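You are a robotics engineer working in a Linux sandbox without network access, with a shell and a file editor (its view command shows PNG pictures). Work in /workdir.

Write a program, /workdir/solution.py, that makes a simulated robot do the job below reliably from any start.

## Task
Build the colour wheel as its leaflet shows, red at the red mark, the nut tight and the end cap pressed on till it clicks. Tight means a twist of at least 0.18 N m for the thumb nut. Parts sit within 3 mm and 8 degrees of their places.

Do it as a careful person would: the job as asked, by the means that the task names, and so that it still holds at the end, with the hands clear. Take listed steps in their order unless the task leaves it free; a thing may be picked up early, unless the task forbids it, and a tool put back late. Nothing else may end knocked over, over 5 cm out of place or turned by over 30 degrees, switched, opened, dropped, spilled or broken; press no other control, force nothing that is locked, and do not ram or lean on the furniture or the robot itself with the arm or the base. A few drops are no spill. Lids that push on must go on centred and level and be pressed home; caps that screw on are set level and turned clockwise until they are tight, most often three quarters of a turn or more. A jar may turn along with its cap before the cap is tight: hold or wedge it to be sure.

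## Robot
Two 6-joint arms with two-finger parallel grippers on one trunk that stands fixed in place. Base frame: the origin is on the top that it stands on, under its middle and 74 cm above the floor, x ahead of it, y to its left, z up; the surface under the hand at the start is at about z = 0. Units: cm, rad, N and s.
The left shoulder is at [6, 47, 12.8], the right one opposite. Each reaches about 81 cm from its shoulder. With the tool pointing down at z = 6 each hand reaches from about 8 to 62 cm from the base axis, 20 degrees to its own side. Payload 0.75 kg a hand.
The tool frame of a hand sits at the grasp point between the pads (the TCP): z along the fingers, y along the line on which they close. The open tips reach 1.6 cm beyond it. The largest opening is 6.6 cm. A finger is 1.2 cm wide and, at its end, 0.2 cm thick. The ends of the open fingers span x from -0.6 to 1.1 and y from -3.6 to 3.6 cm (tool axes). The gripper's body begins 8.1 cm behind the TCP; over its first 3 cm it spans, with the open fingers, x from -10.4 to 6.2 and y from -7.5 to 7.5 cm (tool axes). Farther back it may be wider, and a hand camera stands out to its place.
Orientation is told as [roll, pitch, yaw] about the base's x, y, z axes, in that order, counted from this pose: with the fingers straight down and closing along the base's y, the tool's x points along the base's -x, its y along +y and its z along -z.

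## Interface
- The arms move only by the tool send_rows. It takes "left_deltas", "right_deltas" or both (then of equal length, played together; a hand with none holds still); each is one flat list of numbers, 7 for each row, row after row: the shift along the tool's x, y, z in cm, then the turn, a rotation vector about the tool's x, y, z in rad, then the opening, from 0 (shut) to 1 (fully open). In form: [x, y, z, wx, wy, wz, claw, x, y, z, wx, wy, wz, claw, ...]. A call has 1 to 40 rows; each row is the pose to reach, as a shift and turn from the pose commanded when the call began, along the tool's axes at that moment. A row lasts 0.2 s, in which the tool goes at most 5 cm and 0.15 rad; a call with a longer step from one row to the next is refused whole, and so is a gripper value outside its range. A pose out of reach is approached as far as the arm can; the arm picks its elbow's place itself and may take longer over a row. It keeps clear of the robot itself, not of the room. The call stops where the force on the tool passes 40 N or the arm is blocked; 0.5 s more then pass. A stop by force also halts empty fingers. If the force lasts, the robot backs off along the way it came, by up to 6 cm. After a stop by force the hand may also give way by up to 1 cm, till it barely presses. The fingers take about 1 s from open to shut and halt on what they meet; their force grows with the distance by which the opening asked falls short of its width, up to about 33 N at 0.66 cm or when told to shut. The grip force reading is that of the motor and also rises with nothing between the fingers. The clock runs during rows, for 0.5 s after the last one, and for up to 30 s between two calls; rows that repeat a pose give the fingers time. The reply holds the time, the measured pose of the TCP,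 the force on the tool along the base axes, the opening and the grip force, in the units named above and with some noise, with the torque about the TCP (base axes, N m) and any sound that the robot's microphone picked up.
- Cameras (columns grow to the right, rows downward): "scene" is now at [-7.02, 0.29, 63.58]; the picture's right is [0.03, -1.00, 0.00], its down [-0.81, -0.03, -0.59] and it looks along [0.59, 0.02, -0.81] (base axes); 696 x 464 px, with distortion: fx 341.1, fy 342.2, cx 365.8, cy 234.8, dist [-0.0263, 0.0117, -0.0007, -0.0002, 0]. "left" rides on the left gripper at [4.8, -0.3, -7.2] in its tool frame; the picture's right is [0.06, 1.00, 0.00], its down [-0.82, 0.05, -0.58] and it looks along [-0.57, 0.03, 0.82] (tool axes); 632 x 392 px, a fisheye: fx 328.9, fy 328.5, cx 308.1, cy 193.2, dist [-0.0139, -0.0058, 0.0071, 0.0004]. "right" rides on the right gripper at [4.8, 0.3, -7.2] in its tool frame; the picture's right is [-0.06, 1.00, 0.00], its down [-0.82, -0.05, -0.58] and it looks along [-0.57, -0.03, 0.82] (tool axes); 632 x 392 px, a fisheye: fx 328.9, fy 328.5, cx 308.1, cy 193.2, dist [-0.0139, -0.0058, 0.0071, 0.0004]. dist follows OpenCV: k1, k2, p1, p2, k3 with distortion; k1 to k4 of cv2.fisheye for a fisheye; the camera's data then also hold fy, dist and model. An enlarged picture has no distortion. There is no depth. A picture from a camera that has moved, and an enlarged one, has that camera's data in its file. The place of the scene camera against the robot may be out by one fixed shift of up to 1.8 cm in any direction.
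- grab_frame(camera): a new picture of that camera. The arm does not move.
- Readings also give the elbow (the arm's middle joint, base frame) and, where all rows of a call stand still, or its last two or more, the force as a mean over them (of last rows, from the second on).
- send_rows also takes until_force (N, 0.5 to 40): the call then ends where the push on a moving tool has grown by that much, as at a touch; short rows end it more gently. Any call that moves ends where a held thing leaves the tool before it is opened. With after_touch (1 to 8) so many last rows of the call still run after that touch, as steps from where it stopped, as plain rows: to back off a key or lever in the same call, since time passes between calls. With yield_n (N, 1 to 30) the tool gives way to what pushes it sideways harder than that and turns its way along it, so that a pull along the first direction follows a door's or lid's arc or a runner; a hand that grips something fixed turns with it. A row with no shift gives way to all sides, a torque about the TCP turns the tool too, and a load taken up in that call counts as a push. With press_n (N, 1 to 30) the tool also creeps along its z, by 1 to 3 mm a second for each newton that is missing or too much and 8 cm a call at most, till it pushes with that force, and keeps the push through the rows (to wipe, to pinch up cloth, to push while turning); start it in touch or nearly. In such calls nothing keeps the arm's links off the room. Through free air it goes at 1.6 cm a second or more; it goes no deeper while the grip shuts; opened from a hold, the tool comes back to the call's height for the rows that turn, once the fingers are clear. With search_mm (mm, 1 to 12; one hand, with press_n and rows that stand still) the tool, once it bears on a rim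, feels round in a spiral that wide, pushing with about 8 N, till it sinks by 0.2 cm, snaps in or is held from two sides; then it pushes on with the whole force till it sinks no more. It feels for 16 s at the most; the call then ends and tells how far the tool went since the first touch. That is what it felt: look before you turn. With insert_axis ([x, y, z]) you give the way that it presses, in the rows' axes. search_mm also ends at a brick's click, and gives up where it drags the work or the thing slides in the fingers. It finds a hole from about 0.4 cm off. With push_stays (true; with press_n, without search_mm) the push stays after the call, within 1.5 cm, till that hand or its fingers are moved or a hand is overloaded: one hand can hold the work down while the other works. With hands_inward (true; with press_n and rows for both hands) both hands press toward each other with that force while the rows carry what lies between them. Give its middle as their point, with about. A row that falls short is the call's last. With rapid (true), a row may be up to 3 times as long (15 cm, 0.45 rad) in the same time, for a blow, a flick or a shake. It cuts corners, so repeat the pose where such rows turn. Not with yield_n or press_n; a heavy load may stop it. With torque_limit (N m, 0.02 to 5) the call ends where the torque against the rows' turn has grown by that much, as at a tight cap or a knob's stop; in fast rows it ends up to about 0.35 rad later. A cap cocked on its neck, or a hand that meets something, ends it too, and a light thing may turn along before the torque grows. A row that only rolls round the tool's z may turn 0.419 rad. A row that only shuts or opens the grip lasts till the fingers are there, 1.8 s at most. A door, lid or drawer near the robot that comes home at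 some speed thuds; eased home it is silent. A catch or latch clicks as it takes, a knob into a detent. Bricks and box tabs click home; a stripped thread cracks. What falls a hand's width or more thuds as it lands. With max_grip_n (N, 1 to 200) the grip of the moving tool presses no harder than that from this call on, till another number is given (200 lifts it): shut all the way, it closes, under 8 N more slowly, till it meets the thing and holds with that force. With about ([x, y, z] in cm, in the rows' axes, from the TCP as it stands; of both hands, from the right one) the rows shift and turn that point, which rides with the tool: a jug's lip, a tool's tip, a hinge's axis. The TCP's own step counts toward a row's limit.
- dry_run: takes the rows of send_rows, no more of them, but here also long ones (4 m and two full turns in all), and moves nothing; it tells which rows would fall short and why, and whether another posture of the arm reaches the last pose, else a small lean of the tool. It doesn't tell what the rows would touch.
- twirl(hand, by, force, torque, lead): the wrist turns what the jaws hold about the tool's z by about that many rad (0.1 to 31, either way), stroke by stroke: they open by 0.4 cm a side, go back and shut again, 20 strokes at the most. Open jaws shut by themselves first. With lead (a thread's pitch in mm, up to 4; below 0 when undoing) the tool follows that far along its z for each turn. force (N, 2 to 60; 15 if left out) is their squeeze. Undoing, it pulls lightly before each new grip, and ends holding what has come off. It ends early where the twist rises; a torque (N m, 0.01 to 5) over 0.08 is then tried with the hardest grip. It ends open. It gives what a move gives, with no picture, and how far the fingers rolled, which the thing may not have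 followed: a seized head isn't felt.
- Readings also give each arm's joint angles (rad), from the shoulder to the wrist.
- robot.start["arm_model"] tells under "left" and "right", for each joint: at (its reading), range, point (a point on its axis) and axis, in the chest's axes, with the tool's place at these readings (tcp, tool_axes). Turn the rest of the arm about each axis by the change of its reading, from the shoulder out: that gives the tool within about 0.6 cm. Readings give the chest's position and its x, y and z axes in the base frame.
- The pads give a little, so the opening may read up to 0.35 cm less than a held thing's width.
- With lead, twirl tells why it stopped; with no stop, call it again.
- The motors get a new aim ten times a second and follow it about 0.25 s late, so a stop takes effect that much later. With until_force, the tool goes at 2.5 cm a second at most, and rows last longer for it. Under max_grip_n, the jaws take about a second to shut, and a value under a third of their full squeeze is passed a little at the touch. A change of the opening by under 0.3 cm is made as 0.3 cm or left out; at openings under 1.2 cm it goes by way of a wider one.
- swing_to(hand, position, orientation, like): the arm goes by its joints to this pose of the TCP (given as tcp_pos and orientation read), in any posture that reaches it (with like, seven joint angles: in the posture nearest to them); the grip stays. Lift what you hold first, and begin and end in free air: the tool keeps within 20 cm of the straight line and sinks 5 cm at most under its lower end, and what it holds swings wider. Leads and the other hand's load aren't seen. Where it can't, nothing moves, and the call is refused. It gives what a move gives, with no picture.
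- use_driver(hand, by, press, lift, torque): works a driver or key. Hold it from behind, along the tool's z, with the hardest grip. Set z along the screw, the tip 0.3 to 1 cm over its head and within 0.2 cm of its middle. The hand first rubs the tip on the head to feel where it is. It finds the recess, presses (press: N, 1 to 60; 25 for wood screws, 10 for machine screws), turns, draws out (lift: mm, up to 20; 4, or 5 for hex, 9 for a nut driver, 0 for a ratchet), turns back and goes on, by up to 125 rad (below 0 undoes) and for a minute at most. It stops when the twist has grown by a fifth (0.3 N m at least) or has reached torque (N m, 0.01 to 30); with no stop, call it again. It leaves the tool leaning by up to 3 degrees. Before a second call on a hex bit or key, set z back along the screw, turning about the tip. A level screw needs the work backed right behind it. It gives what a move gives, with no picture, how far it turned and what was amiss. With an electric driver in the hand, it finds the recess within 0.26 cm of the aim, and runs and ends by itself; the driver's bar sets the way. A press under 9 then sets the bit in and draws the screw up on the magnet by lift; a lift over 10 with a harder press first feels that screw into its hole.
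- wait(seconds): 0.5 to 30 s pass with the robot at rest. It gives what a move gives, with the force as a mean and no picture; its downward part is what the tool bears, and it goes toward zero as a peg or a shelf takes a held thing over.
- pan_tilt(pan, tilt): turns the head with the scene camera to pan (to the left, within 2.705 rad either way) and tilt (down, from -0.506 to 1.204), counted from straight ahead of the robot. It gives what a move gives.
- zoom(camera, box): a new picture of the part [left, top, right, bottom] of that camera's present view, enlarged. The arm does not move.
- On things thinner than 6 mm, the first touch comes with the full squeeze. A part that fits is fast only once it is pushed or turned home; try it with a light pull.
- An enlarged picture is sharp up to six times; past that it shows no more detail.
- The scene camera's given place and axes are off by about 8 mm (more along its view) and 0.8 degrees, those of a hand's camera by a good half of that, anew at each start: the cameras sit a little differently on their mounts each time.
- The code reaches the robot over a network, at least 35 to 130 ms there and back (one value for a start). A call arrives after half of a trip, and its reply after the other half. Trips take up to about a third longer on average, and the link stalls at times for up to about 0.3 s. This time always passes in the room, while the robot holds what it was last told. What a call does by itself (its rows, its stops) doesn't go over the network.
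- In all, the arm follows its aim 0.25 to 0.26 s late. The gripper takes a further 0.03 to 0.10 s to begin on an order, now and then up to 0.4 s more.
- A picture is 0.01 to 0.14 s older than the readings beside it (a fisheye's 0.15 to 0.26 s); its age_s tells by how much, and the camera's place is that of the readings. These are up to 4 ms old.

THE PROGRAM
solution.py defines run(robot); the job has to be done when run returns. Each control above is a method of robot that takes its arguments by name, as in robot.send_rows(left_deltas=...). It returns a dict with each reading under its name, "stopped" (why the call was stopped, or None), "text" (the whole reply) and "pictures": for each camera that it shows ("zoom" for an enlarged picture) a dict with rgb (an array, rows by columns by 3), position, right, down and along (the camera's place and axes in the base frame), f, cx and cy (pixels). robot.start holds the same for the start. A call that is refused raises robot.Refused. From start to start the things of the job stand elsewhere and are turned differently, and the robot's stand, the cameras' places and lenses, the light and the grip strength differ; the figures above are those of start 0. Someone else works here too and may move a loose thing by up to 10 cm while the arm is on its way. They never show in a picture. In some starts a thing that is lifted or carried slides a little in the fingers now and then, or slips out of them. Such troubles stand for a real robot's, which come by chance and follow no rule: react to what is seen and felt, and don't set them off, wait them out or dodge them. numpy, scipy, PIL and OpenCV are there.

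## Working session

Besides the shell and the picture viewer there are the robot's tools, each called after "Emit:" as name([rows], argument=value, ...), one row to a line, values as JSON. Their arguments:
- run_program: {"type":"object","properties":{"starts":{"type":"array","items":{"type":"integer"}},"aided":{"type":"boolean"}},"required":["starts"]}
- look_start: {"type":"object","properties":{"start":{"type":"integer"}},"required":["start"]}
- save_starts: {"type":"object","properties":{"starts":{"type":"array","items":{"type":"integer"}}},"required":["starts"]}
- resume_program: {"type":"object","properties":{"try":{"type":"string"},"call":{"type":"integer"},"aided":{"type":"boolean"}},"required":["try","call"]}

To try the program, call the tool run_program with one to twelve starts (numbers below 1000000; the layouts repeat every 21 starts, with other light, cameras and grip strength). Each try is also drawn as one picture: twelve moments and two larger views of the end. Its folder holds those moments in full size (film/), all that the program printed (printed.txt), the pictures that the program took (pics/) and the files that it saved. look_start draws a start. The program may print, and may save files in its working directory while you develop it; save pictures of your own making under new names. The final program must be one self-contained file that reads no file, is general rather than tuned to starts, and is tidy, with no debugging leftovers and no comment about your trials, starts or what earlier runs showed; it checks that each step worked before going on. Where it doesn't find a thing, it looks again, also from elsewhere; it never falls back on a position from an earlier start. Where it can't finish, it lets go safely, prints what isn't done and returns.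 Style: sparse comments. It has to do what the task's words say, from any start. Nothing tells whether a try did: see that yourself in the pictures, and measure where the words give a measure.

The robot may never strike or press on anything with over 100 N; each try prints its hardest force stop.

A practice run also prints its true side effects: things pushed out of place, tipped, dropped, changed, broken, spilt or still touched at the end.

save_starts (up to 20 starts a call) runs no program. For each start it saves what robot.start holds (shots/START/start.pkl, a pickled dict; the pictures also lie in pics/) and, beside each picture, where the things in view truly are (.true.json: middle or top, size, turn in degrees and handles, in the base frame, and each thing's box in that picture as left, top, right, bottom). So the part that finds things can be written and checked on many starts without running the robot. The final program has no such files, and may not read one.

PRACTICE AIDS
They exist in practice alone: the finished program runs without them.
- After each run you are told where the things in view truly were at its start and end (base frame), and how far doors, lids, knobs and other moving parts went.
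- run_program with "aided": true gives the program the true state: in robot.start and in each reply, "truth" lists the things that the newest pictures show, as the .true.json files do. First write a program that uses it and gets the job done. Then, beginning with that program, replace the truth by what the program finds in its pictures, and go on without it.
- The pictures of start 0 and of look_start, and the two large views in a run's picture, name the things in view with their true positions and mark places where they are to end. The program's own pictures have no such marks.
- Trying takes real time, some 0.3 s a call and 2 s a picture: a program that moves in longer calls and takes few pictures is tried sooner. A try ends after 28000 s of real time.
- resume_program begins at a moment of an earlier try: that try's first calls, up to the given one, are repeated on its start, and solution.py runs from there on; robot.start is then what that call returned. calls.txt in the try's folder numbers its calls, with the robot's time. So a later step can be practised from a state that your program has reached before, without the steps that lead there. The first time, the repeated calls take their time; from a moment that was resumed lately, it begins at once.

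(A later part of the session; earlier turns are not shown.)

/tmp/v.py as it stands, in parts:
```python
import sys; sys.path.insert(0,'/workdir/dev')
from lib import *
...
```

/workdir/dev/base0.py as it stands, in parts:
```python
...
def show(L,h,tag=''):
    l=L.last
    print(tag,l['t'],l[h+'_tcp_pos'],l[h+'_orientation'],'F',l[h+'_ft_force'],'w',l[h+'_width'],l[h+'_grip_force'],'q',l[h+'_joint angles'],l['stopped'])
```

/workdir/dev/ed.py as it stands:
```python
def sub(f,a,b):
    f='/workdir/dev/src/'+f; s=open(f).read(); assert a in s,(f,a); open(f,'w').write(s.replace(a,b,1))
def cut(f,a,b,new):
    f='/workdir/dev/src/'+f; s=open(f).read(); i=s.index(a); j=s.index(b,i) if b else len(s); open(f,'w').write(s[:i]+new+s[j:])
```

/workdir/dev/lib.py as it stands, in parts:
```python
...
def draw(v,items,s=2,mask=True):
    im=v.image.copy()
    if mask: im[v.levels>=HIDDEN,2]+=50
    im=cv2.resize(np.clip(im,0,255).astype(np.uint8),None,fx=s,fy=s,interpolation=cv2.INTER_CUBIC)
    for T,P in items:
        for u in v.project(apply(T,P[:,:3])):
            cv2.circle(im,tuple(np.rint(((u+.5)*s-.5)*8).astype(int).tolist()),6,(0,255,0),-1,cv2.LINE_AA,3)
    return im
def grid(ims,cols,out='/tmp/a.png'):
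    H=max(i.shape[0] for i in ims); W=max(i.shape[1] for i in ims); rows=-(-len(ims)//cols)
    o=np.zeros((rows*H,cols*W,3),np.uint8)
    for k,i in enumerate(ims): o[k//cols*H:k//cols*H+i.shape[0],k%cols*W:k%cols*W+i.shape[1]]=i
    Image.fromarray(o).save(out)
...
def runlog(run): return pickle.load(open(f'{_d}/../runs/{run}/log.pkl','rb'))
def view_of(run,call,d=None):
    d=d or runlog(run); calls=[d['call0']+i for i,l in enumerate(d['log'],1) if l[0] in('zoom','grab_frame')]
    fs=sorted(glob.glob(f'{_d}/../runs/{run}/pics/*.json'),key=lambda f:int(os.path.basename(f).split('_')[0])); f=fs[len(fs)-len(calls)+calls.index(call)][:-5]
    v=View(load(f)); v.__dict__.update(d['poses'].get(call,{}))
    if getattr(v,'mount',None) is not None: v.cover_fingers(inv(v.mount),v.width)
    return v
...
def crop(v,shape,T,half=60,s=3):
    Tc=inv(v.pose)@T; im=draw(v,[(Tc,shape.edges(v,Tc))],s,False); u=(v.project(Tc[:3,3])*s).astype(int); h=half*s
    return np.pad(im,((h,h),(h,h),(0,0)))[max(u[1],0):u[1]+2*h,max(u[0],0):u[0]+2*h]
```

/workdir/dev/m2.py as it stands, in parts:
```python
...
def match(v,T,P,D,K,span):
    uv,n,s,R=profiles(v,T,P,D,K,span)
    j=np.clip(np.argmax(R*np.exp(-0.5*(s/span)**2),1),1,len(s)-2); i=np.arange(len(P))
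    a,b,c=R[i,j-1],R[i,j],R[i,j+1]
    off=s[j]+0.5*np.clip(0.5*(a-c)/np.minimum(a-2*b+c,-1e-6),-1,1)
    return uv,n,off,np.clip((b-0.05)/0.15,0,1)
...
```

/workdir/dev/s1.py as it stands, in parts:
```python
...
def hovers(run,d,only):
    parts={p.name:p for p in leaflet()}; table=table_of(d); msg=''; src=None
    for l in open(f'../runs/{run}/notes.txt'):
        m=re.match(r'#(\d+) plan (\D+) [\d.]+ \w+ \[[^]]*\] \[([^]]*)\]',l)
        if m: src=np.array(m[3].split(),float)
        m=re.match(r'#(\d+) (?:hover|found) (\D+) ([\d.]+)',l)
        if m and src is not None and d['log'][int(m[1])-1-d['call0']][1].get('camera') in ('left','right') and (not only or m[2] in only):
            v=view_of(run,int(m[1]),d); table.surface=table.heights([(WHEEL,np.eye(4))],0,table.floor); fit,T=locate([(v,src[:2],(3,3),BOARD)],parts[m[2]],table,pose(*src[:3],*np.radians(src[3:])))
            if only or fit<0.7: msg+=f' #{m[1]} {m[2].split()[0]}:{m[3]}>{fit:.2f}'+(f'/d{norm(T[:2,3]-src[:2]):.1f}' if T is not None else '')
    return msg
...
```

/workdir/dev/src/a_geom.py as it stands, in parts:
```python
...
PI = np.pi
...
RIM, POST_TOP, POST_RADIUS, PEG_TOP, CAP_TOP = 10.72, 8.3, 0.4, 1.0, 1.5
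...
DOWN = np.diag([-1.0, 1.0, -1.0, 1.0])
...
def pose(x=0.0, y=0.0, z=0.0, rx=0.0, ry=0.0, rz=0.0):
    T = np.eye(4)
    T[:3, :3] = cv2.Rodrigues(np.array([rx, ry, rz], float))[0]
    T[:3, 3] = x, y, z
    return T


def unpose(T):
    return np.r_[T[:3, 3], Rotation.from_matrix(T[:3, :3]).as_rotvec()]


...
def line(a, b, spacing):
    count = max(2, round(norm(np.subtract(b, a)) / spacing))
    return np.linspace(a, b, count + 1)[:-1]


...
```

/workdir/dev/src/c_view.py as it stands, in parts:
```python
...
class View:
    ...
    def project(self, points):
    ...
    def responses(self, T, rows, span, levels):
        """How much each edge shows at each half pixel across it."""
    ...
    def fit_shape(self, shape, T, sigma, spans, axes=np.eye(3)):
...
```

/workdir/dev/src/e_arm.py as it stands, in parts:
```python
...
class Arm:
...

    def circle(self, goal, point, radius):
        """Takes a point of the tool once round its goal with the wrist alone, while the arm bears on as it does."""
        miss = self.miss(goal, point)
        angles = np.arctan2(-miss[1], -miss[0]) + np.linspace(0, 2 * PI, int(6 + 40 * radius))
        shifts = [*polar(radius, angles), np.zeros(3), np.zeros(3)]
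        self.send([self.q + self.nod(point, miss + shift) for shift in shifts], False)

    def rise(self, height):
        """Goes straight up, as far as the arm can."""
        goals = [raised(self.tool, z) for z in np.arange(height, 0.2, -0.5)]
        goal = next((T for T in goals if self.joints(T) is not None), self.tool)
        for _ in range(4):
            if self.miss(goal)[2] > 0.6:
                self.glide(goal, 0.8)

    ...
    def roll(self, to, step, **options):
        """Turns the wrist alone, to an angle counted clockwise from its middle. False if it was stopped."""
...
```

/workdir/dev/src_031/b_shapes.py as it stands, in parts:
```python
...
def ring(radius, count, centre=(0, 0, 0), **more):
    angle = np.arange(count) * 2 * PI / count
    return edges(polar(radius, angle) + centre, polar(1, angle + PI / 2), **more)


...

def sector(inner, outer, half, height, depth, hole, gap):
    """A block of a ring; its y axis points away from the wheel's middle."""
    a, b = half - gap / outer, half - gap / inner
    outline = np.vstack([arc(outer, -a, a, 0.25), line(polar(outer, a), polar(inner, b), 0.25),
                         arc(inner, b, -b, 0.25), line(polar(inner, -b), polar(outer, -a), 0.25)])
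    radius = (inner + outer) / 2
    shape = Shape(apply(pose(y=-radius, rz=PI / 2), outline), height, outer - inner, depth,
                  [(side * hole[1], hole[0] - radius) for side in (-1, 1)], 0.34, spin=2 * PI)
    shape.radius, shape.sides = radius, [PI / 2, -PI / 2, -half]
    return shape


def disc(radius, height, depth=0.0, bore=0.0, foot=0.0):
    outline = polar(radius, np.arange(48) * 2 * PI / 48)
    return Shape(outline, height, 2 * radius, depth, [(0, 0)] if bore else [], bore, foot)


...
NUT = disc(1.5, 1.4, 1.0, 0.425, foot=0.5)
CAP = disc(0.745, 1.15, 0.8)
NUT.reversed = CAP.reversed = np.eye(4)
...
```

View /workdir/runs/034_start37/film.png

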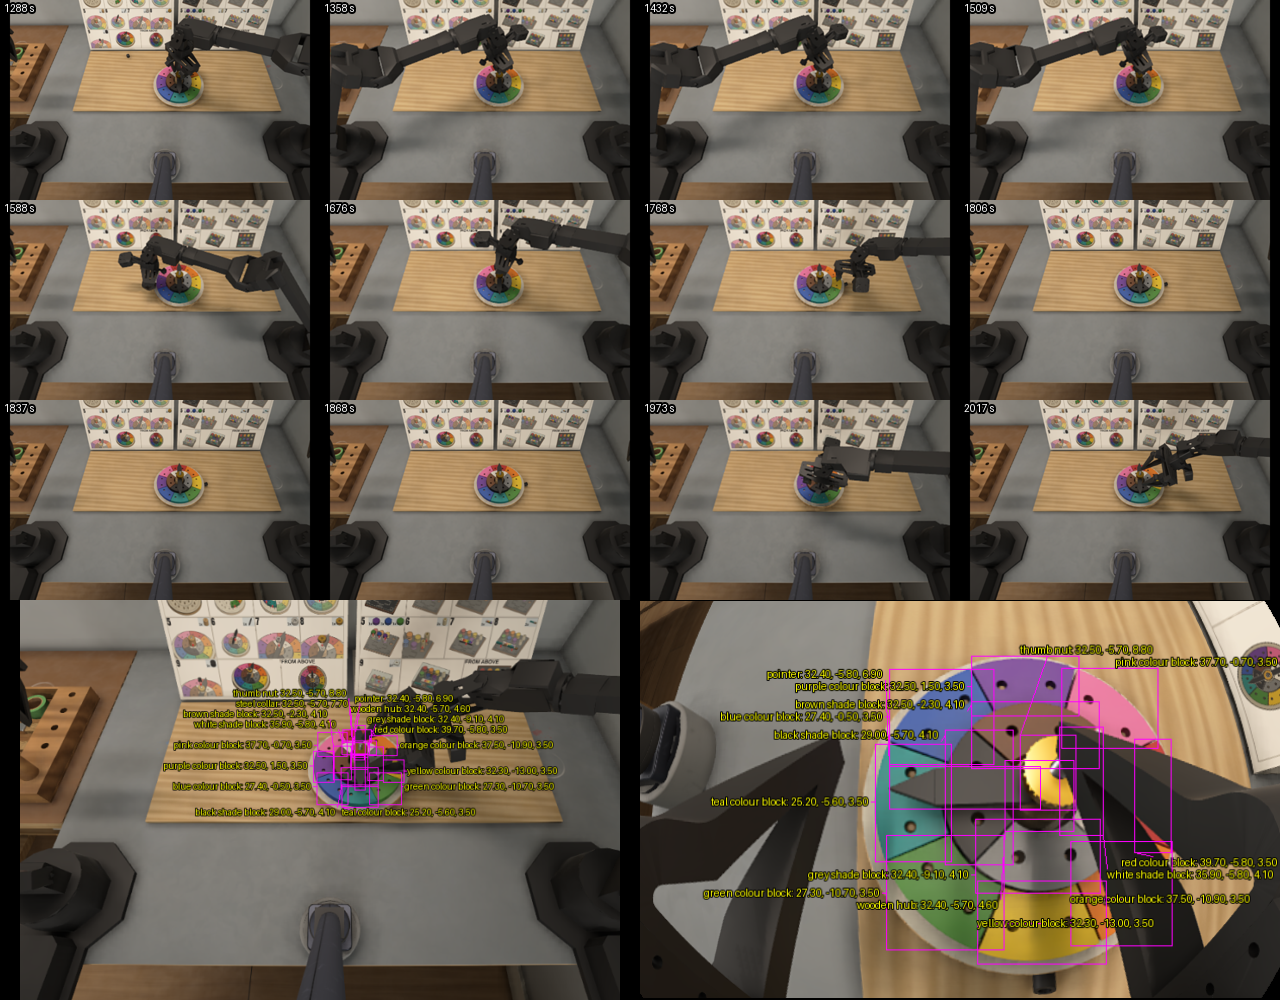

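```bash
cd /workdir/dev; cat v.py; export OMP_NUM_THREADS=1 OPENBLAS_NUM_THREADS=1; cat > /tmp/v2.py <<'P'
import sys; sys.path.insert(0,'/workdir/dev')
from lib import *
import lib
run=sys.argv[1]; d=runlog(run); ims=[]; name=sys.argv[3]; half=int(sys.argv[4]) if len(sys.argv)>4 else 50
for c in map(int,sys.argv[2].split(',')):
    v=view_of(run,c,d); fs=[x for x in d['views'] if x[0]==c and x[4]==name]
    best=max(fs,key=lambda x:x[2][1]); T=v.pose@best[2][0]; sh=getattr(lib,name)
    a=crop(v,sh,T,half,3).copy(); Tc=inv(v.pose)@T; u=(v.project(Tc[:3,3])*3).astype(int); h=half*3
    b=np.pad(draw(v,[],3,False),((h,h),(h,h),(0,0)))[max(u[1],0):u[1]+2*h,max(u[0],0):u[0]+2*h]
    b=(255*(b/255.)**0.6).astype(np.uint8)
    cv2.putText(a,f'{c} {best[2][1]:.2f}',(5,20),0,0.6,(255,255,0),2); ims+=[a,b]
grid(ims,4)
P
cp /tmp/v2.py v2.py; python v2.py 034_start37 933,939,944,952,959,970,981,985 CAP
```

```text
import sys; sys.path.insert(0,'/workdir/dev')
from lib import *
ims=[]
for a in sys.argv[1:]:
    run,calls=a.split(':'); d=runlog(run)
    for c in calls.split(','):
        v=view_of(run,int(c),d); items=[]
        for call,name,r,args,sh in d['views']:
            if call==int(c) and sh: items.append((r[0],globals()[sh].edges(v,r[0])))
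        ims.append(draw(v,items[-1:],1))
grid(ims,min(len(ims),2 if len(ims)<5 else 3))Traceback (most recent call last):
  File "/workdir/dev/v2.py", line 7, in <module>
    best=max(fs,key=lambda x:x[2][1]); T=v.pose@best[2][0]; sh=getattr(lib,name)
ValueError: max() iterable argument is empty
```

View /tmp/a.png

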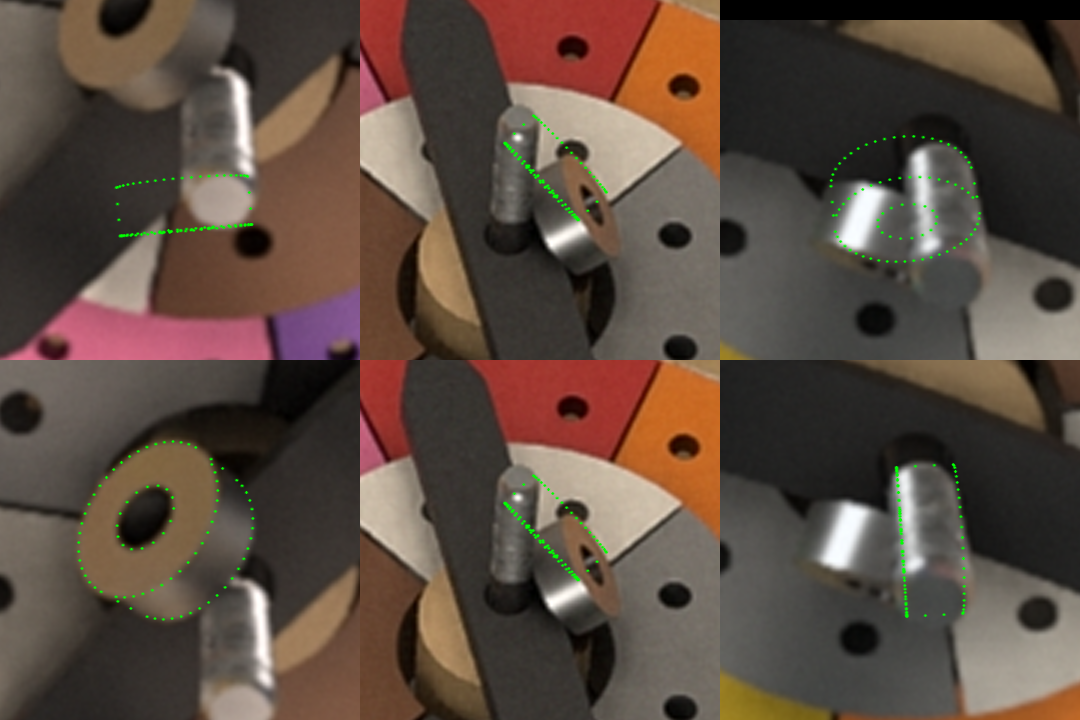

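```bash
cd /workdir/dev; export OMP_NUM_THREADS=1 OPENBLAS_NUM_THREADS=1; python - <<'P'
from lib import *
d=runlog('034_start37'); print(d['call0'], sorted({(x[0],x[4]) for x in d['views'] if x[0]>925 and x[0]<990},key=first))
P
sed -i 's/best=max(fs,key=lambda x:x\[2\]\[1\])/fs=fs or [x for x in d["views"] if c-7<x[0]<c and x[4]==name]; v=view_of(run,max(fs,key=lambda x:x[2][1])[0],d); best=max(fs,key=lambda x:x[2][1])/' v2.py; python v2.py 034_start37 933,939,944,952,959,970,981,985 CAP
```

```text
702 [(927, None), (927, 'CAP'), (933, None), (933, 'CAP'), (939, 'CAP'), (944, 'CAP'), (952, 'CAP'), (957, 'CAP'), (959, 'CAP'), (970, 'CAP'), (975, None), (980, 'CAP'), (985, 'CAP')]
```

View /tmp/a.png

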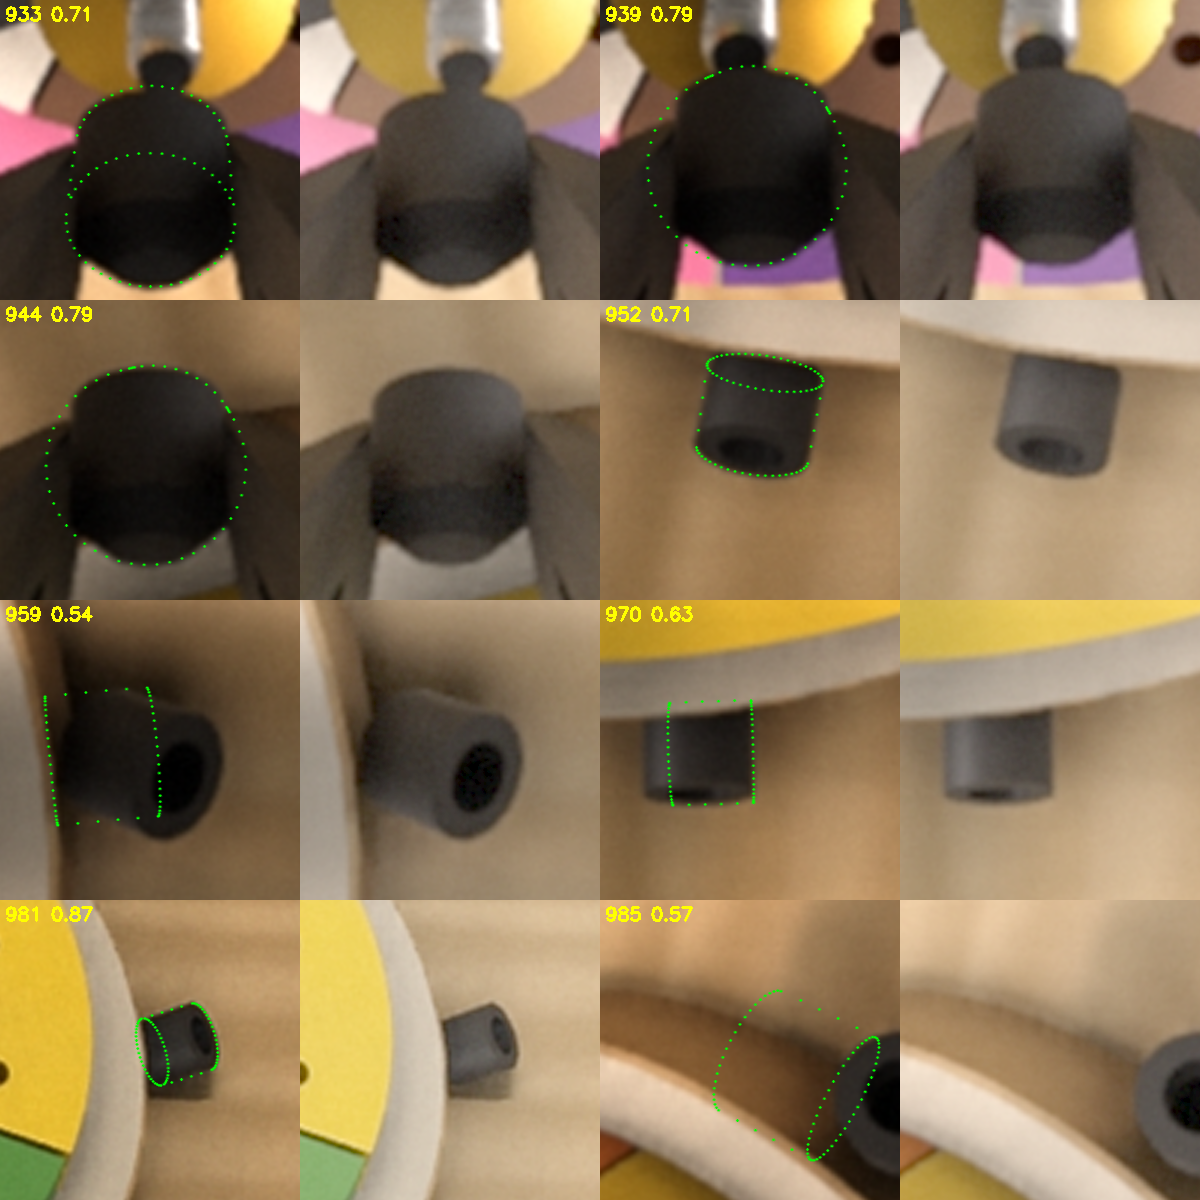

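```bash
cd /workdir/dev; export OMP_NUM_THREADS=1 OPENBLAS_NUM_THREADS=1; cat > /tmp/e.py <<'P'
from ed import *
cut('e_arm.py','    def circle(self','    def rise(self','')
sub('b_shapes.py','''def sector(inner''','''class Dome(Shape):
    """A cup, open below and bevelled above, so dark that only its silhouette and its mouth show."""

    def __init__(self, radius, height, depth, bore, crown, top):
        super().__init__(disc(radius, height).outline, height, 2 * radius, depth, bore=bore)
        self.rings = np.array([self.outline * r / radius + (0, 0, z) for r, z in ((radius, 0), (radius, height), (crown, top))])
        self.solid = self.rings.reshape(-1, 3)

    def edges(self, view, T, level=1.0, weight=1.0):
        eye, rings = inv(T)[:3, 3], self.rings
        along, slants = np.cross((0, 0, 2 / self.width), self.outline), np.diff(rings, axis=0)
        walls = (np.cross(along, slants) * (eye - rings[:2])).sum(-1) > 0
        facing = np.vstack([[eye[2] < 0] * len(along), walls, [eye[2] > rings[2, 0, 2]] * len(along)])
        rows = [edges(rings[k], along)[facing[k] != facing[k + 1]] for k in range(3)]
        for k, i in np.argwhere(walls != np.roll(walls, 1, 1)):
            rows.append(edges(line(rings[k, i], rings[k + 1, i], 0.12)[1:], slants[k, i]))
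        return np.vstack(rows + [ring(self.bore, 20)] * bool(eye[2] < -0.2 * norm(eye)))


def sector(inner''')
sub('b_shapes.py','CAP = disc(0.745, 1.15, 0.8)','CAP = Dome(0.745, 1.15, 0.8, 0.4, 0.44, CAP_TOP)')
P
PYTHONPATH=$PYTHONPATH:. python /tmp/e.py
cat > cap1.py <<'P'
from lib import *
import lib
S=[]
for run in ['031_start22','031_start24','031_start28','031_start34','031_start40','034_start37','026_start14','025_start10']:
    d=runlog(run); calls=[int(l.split()[0][1:]) for l in open(f'../runs/{run}/notes.txt') if ' hold ' in l or ' close ' in l]
    fs={x[0]:x for x in d['views'] if x[4]=='CAP' and x[0] in calls and x[2][1]>0.75}
    for c in list(fs)[:3]: S.append((run,c,view_of(run,c,d),fs[c][2]))
print(len(S))
def score(h,crown,top,r=0.745):
    sh=Dome(r,h,0.8,0.4,crown,top); out=[]
    for run,c,v,(T,s,n) in S:
        T2,s2,n2=v.fit_shape(sh,T,(0.2,0.2,0.2,0.03,0.03,0.03),(6,3,2))
        rows=sh.edges(v,T2); uv,nr,resp,vis=v.responses(T2,rows,3,v.levels)
        j=resp.argmax(1); ok=vis&(resp.max(1)>0.1); out.append((s2,np.sqrt(np.mean(np.minimum(abs(j[ok]-6)/2,2)**2))))
    return np.mean(out,0)
for h in (1.0,1.1,1.2,1.3):
    for crown in (0.35,0.45,0.55):
        print(h,crown,[score(h,crown,t) for t in (1.4,1.5,1.6,1.7)])
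P
python cap1.py
```

```text
17
1.0 0.35 [array([0.775, 0.701]), array([0.723, 0.828]), array([0.731, 0.916]), array([0.697, 1.047])]
1.0 0.45 [array([0.735, 0.803]), array([0.725, 0.887]), array([0.66, 1.04]), array([0.627, 1.156])]
1.0 0.55 [array([0.795, 0.796]), array([0.722, 0.916]), array([0.63 , 1.143]), array([0.607, 1.122])]
1.1 0.35 [array([0.858, 0.488]), array([0.831, 0.49 ]), array([0.795, 0.687]), array([0.711, 0.858])]
1.1 0.45 [array([0.84, 0.49]), array([0.797, 0.65 ]), array([0.739, 0.828]), array([0.685, 1.079])]
1.1 0.55 [array([0.849, 0.587]), array([0.771, 0.794]), array([0.671, 1.086]), array([0.631, 1.085])]
1.2 0.35 [array([0.75 , 0.426]), array([0.75 , 0.426]), array([0.726, 0.451]), array([0.678, 0.775])]
1.2 0.45 [array([0.75 , 0.426]), array([0.726, 0.449]), array([0.692, 0.76 ]), array([0.671, 0.975])]
1.2 0.55 [array([0.738, 0.44 ]), array([0.684, 0.821]), array([0.67 , 1.088]), array([0.651, 1.081])]
1.3 0.35 [array([0.58 , 1.258]), array([0.58 , 1.258]), array([0.58 , 1.258]), array([0.563, 1.251])]
1.3 0.45 [array([0.58 , 1.258]), array([0.58 , 1.258]), array([0.572, 1.252]), array([0.556, 1.26 ])]
1.3 0.55 [array([0.58 , 1.258]), array([0.565, 1.266]), array([0.547, 1.258]), array([0.592, 1.153])]
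```

```bash
cd /workdir/dev; export OMP_NUM_THREADS=1 OPENBLAS_NUM_THREADS=1; cat > cap2.py <<'P'
from lib import *
ims=[]
for run,cs in (('034_start37',(721,933,939,944,952,959)),('032_start37',(731,))):
    d=runlog(run)
    for c in cs:
        fs=[x for x in d['views'] if x[0]==c and x[4]=='CAP']
        if not fs: continue
        v=view_of(run,c,d); T=fs[0][2][0]
        best=(0,)
        for a in ((0,0.2,-0.2,0.4,-0.4) if c not in(952,959) else (0,PI,PI/2,-PI/2)):
            for b in ((0,) if c not in(952,959) else (0,PI/2)):
                G=T@pose(z=.7)@pose(rz=b)@pose(ry=a)@pose(z=-.7)
                r=v.fit_shape(CAP,G,(0.3,0.1 if c not in (952,959) else .3,0.3,0.05 if c not in (952,959) else .3,0.15,0.03),(16,8,4,3,2))
                if r[1]>best[0]: best=(r[1],r[0])
        print(c,best[0],unpose(v.pose@best[1]),unpose(inv(T)@best[1]))
        v.image=255*(v.image/255)**0.6
        ims.append(crop(v,CAP,v.pose@best[1]@pose(),55,4))
grid(ims,3)
P
python cap2.py
```

```text
721 0.8518518518518519 [-0.148 -0.999  9.229 -0.055 -0.119 -1.064] [-0.014 -0.004  0.109  0.01  -0.147  0.001]
933 0.9069767441860465 [ 0.449 -0.893  9.016 -0.215  0.3    1.274] [-0.008  0.006 -0.238  0.008  0.338 -0.002]
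939 1.0 [ 0.21  -0.771  8.892 -0.253  0.337  1.275] [-0.056  0.027 -0.278 -0.001  0.408 -0.   ]
944 0.5483870967741935 [ -0.194 -14.781   2.667   0.031  -0.016   1.306] [-0.104 -0.005  0.329  0.005  0.521 -0.001]
952 0.38571428571428573 [  1.363 -14.394  -0.888   0.053  -1.621   0.   ] [ 0.435  0.722  0.883  1.076 -1.32   1.035]
959 0.6142857142857143 [  1.007 -11.826  -0.545   1.425   1.165  -1.211] [ 0.14   0.168  1.012  0.004  3.062 -0.27 ]
```

View /tmp/a.png

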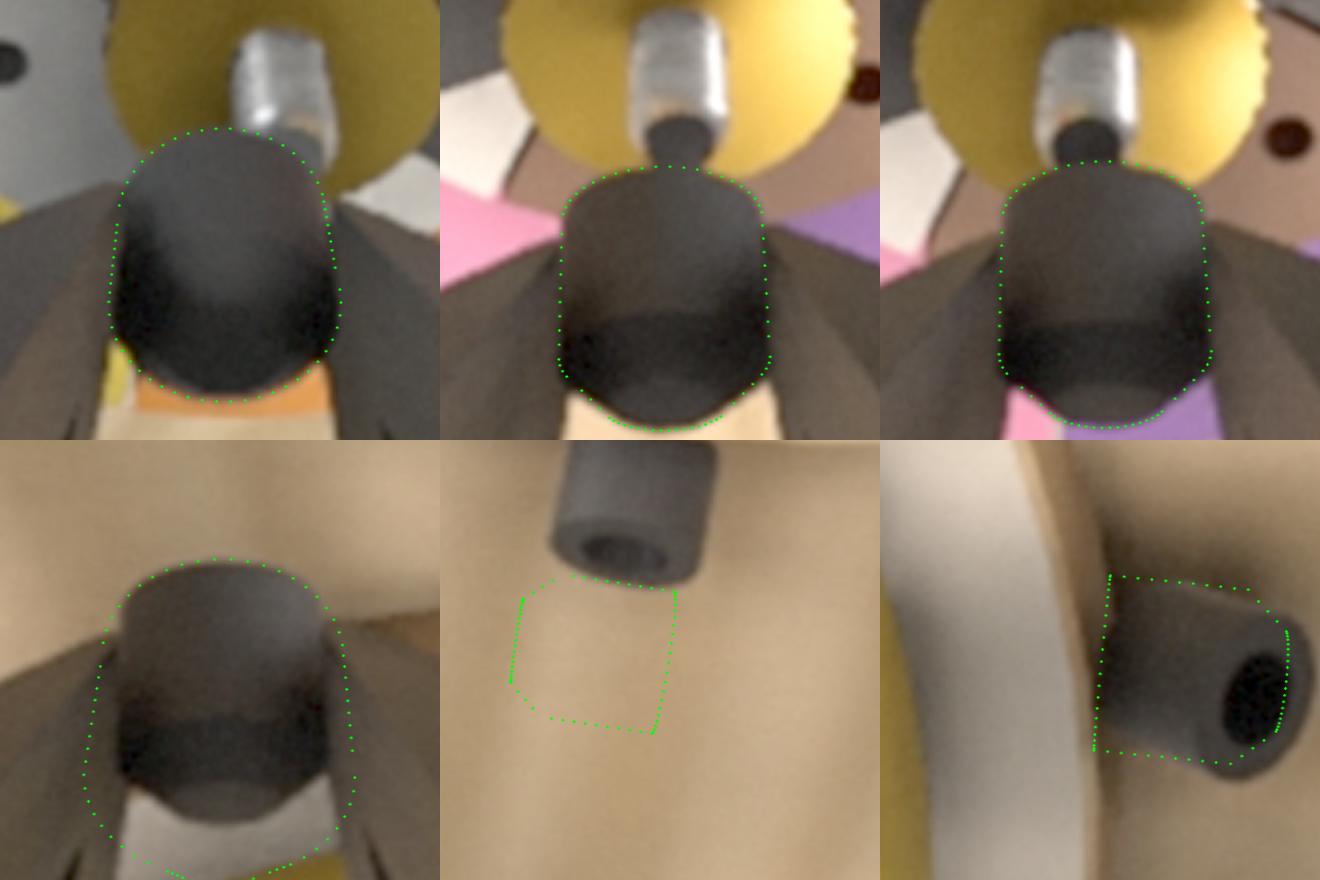

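```bash
cd /workdir/dev; export OMP_NUM_THREADS=1 OPENBLAS_NUM_THREADS=1; cat > cap1.py <<'P'
from lib import *
S=[]
for run in ['031_start22','031_start24','031_start28','031_start34','031_start40','034_start37','026_start14','025_start10']:
    d=runlog(run); L=open(f'../runs/{run}/notes.txt').readlines(); i=[k for k,l in enumerate(L) if 'plan end cap' in l][0]
    calls=[int(l.split()[0][1:]) for l in L[i:] if ' found ' in l or ' close ' in l][:2]
    for c in calls:
        f=max((x for x in d['views'] if x[4]=='CAP' and x[0]==c),key=lambda x:x[2][1]); v=view_of(run,c,d)
        T=v.pose@f[2][0]; T=inv(v.pose)@pose(*T[:3,3]); S.append((v,T,(0.2,0.2,0.3,0.005,0.005,0.005)))
d=runlog('034_start37')
for c,a in ((933,0.34),(939,0.41)):
    v=view_of('034_start37',c,d); T=[x for x in d['views'] if x[0]==c and x[4]=='CAP'][0][2][0]
    T=v.fit_shape(CAP,T@pose(z=.7)@pose(ry=a)@pose(z=-.7),(0.3,0.1,0.3,0.05,0.15,0.03),(16,8,4,3,2))[0]; S+=[(v,T,(0.2,0.2,0.3,0.05,0.1,0.03))]
def score(p,sel):
    h,crown,top=p; sh=Dome(0.745,h,0.8,0.4,crown,top); out=[]
    for v,T,sig in sel:
        T2,s2,n2=v.fit_shape(sh,T,sig,(5,3,2))
        rows=sh.edges(v,T2); uv,nr,resp,vis=v.responses(T2,rows,3,v.levels)
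        j=resp.argmax(1); ok=vis&(resp.max(1)>0.1); out.append((s2,np.sqrt(np.mean(np.minimum(abs(j[ok]-6)/2,2)**2))))
    return np.mean(out,0)
for h in (1.1,1.15,1.2,1.25):
    for crown in (0.3,0.37,0.44):
        print(h,crown,*[np.r_[score((h,crown,t),S[:-2]),score((h,crown,t),S[-2:])].round(2) for t in (1.4,1.5,1.6)])
P
python cap1.py
```

```text
1.1 0.3 [0.83 0.42 0.73 1.09] [0.83 0.42 0.88 0.57] [0.83 0.42 0.8  0.84]
1.1 0.37 [0.83 0.42 0.91 0.39] [0.83 0.42 0.91 0.55] [0.83 0.42 0.86 0.71]
1.1 0.44 [0.83 0.42 0.99 0.31] [0.83 0.42 0.92 0.49] [0.84 0.47 0.9  0.63]
1.15 0.3 [0.84 0.31 0.56 1.3 ] [0.84 0.31 0.94 0.43] [0.84 0.31 0.83 0.72]
1.15 0.37 [0.84 0.31 0.8  0.76] [0.84 0.31 0.98 0.37] [0.84 0.32 0.87 0.66]
1.15 0.44 [0.84 0.31 0.93 0.42] [0.84 0.31 0.95 0.35] [0.82 0.35 0.89 0.61]
1.2 0.3 [0.82 0.28 0.69 1.09] [0.82 0.28 0.88 0.52] [0.82 0.28 0.84 0.59]
1.2 0.37 [0.82 0.28 0.52 1.17] [0.82 0.28 0.95 0.29] [0.82 0.28 0.89 0.55]
1.2 0.44 [0.82 0.28 0.81 0.75] [0.82 0.28 0.95 0.31] [0.82 0.29 0.94 0.55]
1.25 0.3 [0.71 0.49 0.69 1.  ] [0.71 0.49 0.79 0.83] [0.71 0.49 0.98 0.4 ]
1.25 0.37 [0.71 0.49 0.69 1.  ] [0.71 0.49 0.88 0.48] [0.71 0.49 0.97 0.41]
1.25 0.44 [0.71 0.49 0.62 1.17] [0.71 0.49 0.96 0.35] [0.71 0.49 0.96 0.41]
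```

```bash
cd /workdir/dev; export OMP_NUM_THREADS=1 OPENBLAS_NUM_THREADS=1; sed -i 's/CAP = Dome(0.745, 1.15, 0.8, 0.4, 0.44, CAP_TOP)/CAP = Dome(0.745, 1.18, 0.83, 0.4, 0.42, CAP_TOP)/' src/b_shapes.py; cat > cap3.py <<'P'
from lib import *
import re
for run in sys.argv[1:]:
    d=runlog(run); L=open(f'../runs/{run}/notes.txt').readlines(); grip=None
    for l in L:
        m=re.match(r'#(\d+) plan (\D+) [\d.]+ (\w+) \[([^]]*)\]',l)
        if m:
            g=np.array(m[4].split(),float); grip=pose(*g[:3],*np.radians(g[3:]))@DOWN if m[2]=='end cap' else None; k=0
        if grip is not None and ' hold ' in l:
            k+=1
            if k>1 and k%3!=1 and not 925<int(l.split()[0][1:])<950: continue
            c=int(l.split()[0][1:]); v=view_of(run,c,d); G=inv(v.mount)@inv(grip); out=[]
            for a in (0,0.2,-0.2,0.4,-0.4):
                G2=G@pose(z=.75)@pose(ry=a)@pose(z=-.75)
                T,s,n=v.fit_shape(CAP,G2,(0.3, 0.05, 0.15, 0.02, 0.05, 0.03),(16,8,4,3,2)); u=unpose(inv(G)@T)
                out.append(f'{s:.2f} x{u[0]:+.2f} z{u[2]:+.2f} t{np.degrees(u[4]):+3.0f}')
            print(run[:3],c,' | '.join(out))
P
python cap3.py 034_start37 031_start22 031_start24 031_start28 031_start34 031_start40 026_start14 025_start10 032_start37
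```

```text
034 721 0.79 x+0.13 z+0.05 t +0 | 0.74 x+0.09 z-0.00 t +9 | 0.85 x+0.12 z+0.18 t-10 | 0.63 x-0.09 z+0.01 t+24 | 0.39 x+0.13 z+0.25 t-19
034 757 0.68 x+0.10 z+0.06 t -0 | 0.74 x+0.10 z-0.04 t +9 | 0.70 x+0.07 z+0.21 t -9 | 0.57 x+0.02 z-0.14 t+24 | 0.48 x+0.19 z+0.07 t-22
034 789 0.73 x+0.13 z+0.05 t +0 | 0.80 x+0.11 z-0.03 t +9 | 0.76 x+0.12 z+0.17 t-10 | 0.65 x+0.02 z-0.12 t+24 | 0.31 x+0.19 z+0.18 t-21
034 814 0.82 x+0.07 z+0.05 t -0 | 0.86 x+0.06 z-0.06 t +9 | 0.83 x+0.04 z+0.19 t -9 | 0.68 x-0.10 z-0.05 t+23 | 0.54 x+0.16 z+0.06 t-22
034 846 0.68 x-0.06 z+0.11 t +1 | 0.85 x-0.04 z-0.03 t +9 | 0.60 x-0.02 z+0.17 t -9 | 0.72 x-0.13 z-0.09 t+22 | 0.19 x+0.17 z+0.12 t-20
034 872 0.90 x+0.00 z+0.04 t +0 | 0.82 x-0.04 z-0.01 t +9 | 0.86 x-0.02 z+0.19 t -9 | 0.64 x-0.17 z-0.05 t+23 | 0.41 x+0.09 z+0.10 t-21
034 893 0.73 x-0.16 z+0.20 t +1 | 0.93 x-0.18 z+0.11 t+11 | 0.55 x-0.09 z+0.23 t -9 | 0.90 x-0.23 z+0.05 t+22 | 0.41 x+0.31 z+0.07 t-22
034 920 0.48 x-0.03 z+0.06 t +0 | 0.90 x-0.19 z+0.13 t+12 | 0.62 x+0.00 z+0.18 t-10 | 1.00 x-0.27 z+0.12 t+23 | 0.41 x+0.34 z+0.09 t-23
034 927 0.55 x-0.09 z+0.17 t +0 | 0.90 x-0.18 z+0.11 t+13 | 0.60 x-0.03 z+0.19 t -9 | 0.98 x-0.30 z+0.13 t+23 | 0.46 x+0.32 z+0.07 t-22
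034 933 0.47 x-0.05 z+0.12 t +1 | 0.95 x-0.18 z+0.15 t+13 | 0.24 x+0.04 z+0.16 t-10 | 0.95 x-0.27 z+0.14 t+22 | 0.50 x+0.35 z+0.10 t-22
034 939 0.59 x-0.08 z+0.18 t +1 | 0.90 x-0.15 z+0.10 t+13 | 0.52 x-0.01 z+0.20 t -9 | 0.95 x-0.27 z+0.14 t+23 | 0.30 x+0.15 z+0.00 t-23
034 944 0.46 x-0.01 z+0.12 t +0 | 0.87 x-0.13 z+0.10 t+13 | 0.50 x+0.04 z+0.18 t-10 | 1.00 x-0.27 z+0.14 t+24 | 0.41 x+0.35 z+0.10 t-22
031 703 0.77 x+0.01 z-0.00 t +0 | 0.77 x-0.02 z-0.09 t+10 | 0.80 x-0.00 z+0.12 t-10 | 0.79 x-0.14 z-0.12 t+24 | 0.39 x+0.10 z+0.07 t-21
031 669 0.66 x+0.23 z+0.21 t -0 | 0.71 x+0.22 z+0.06 t+11 | 0.89 x+0.25 z+0.29 t-10 | 0.74 x-0.01 z+0.20 t+23 | 0.34 x+0.31 z+0.30 t-20
031 700 0.83 x-0.01 z+0.08 t +0 | 0.82 x-0.05 z+0.02 t+10 | 0.69 x+0.02 z+0.16 t-10 | 0.78 x-0.17 z-0.04 t+23 | 0.44 x+0.15 z+0.01 t-22
031 579 0.54 x+0.34 z+0.13 t +1 | 0.68 x-0.20 z+0.04 t+11 | 0.46 x+0.38 z+0.14 t-10 | 0.45 x-0.27 z-0.01 t+22 | 0.29 x+0.23 z+0.08 t-22
031 663 0.83 x+0.11 z+0.21 t +1 | 0.89 x+0.09 z+0.12 t+10 | 0.72 x+0.09 z+0.33 t -8 | 0.68 x-0.04 z+0.10 t+23 | 0.52 x+0.27 z+0.09 t-22
026 691 0.84 x+0.07 z+0.06 t -0 | 0.79 x+0.04 z-0.06 t+11 | 0.75 x+0.07 z+0.17 t-10 | 0.73 x-0.14 z+0.02 t+23 | 0.59 x+0.07 z+0.26 t-19
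025 660 0.75 x-0.01 z-0.00 t -0 | 0.90 x-0.03 z-0.07 t +9 | 0.77 x-0.03 z+0.14 t-10 | 0.66 x-0.18 z-0.09 t+23 | 0.42 x+0.42 z+0.03 t-25
032 718 0.65 x-0.09 z-0.06 t -0 | 0.76 x-0.13 z-0.13 t+10 | 0.74 x-0.11 z+0.08 t-10 | 0.73 x-0.22 z-0.21 t+23 | 0.28 x+0.32 z+0.08 t-23
```

```bash
cd /workdir/dev; export OMP_NUM_THREADS=1 OPENBLAS_NUM_THREADS=1; cat > cap4.py <<'P'
from lib import *
import re
ims=[]
for run in sys.argv[1:]:
    d=runlog(run); L=open(f'../runs/{run}/notes.txt').readlines(); grip=None
    for l in L:
        m=re.match(r'#(\d+) plan (\D+) [\d.]+ (\w+) \[([^]]*)\]',l)
        if m:
            g=np.array(m[4].split(),float); grip=pose(*g[:3],*np.radians(g[3:]))@DOWN if m[2]=='end cap' else None
        if grip is not None and ' hold ' in l:
            c=int(l.split()[0][1:]); v=view_of(run,c,d); G=[x for x in d['views'] if x[0]==c and x[4]=='CAP'][0][3][0]
            T,s,n=v.fit_shape(CAP,G,(0.3, 0.05, 0.15, 0.02, 0.05, 0.03),(16,8,4,3,2)); u=unpose(inv(G)@T); print(l.strip(),'|',u[:3],np.degrees(u[4]).round(),round(s,2),n)
            rows=CAP.edges(v,T); uv,nr,resp,vis=v.responses(T,rows,1,v.levels); k=4
            im=cv2.resize((255*(v.image/255)**0.6).astype(np.uint8),None,fx=k,fy=k,interpolation=cv2.INTER_CUBIC)
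            for p,r,w in zip(uv,resp.max(1),vis): cv2.circle(im,tuple(((p+.5)*k).astype(int).tolist()),2,(0,0,255) if not w else (0,255,0) if r>0.05 else (255,0,0),-1)
            x,y=(uv.mean(0)*k).astype(int); ims.append(im[y-160:y+160,x-150:x+150]); break
grid(ims,4)
P
python cap4.py 034_start37 031_start22 031_start24 031_start28 031_start34 031_start40 026_start14 025_start10 026_start19 026_start18 024_start9 024_start2
```

```text
#721 hold [ 0.05 -0.03  0.03  0.09  1.14 -0.  ] 0.89 39 | [ 0.096 -0.029 -0.033] -0.0 0.71 22
#703 hold [-0.15 -0.01  0.08  0.02  1.54 -0.  ] 0.81 34 | [-0.103 -0.013  0.015] 0.0 0.83 24
#669 hold [ 0.05 -0.05  0.08  0.04  0.74 -0.  ] 0.86 38 | [ 0.097 -0.042  0.012] -0.0 0.66 23
#700 hold [-0.27  0.06 -0.03 -0.04  1.67  0.  ] 0.98 43 | [ 0.205 -0.006  0.104] 0.0 0.29 8
#579 hold [-0.    0.04 -0.08 -0.09  0.43 -0.  ] 0.91 39 | [-0.036  0.034  0.02 ] 0.0 0.59 17
#663 hold [ 0.09 -0.03  0.22  0.13  1.13  0.  ] 0.9 38 | [ 0.125 -0.032  0.162] 0.0 0.83 25
#691 hold [-0.07  0.05  0.13 -0.16  0.76  0.  ] 0.93 40 | [-0.     0.05   0.046] -0.0 0.88 28
#660 hold [-0.01 -0.01  0.   -0.28  1.22 -0.  ] 0.82 37 | [ 0.027 -0.009 -0.049] -0.0 0.77 24
#833 hold [-0.17  0.09  0.03 -0.28  0.16  0.  ] 0.85 40 | [-0.122  0.088 -0.055] -1.0 0.58 18
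#679 hold [ 0.07 -0.01  0.01  0.38  0.56  0.  ] 0.91 41 | [ 0.107  0.004 -0.035] -0.0 0.67 18
#741 hold [-0.13 -0.05  0.04  0.19  0.39 -0.  ] 0.9 37 | [-0.112 -0.051 -0.014] -0.0 0.83 25
#859 hold [-0.03 -0.01 -0.01  0.19  1.41 -0.  ] 0.82 36 | [-0.017 -0.005 -0.027] -0.0 0.63 19
```

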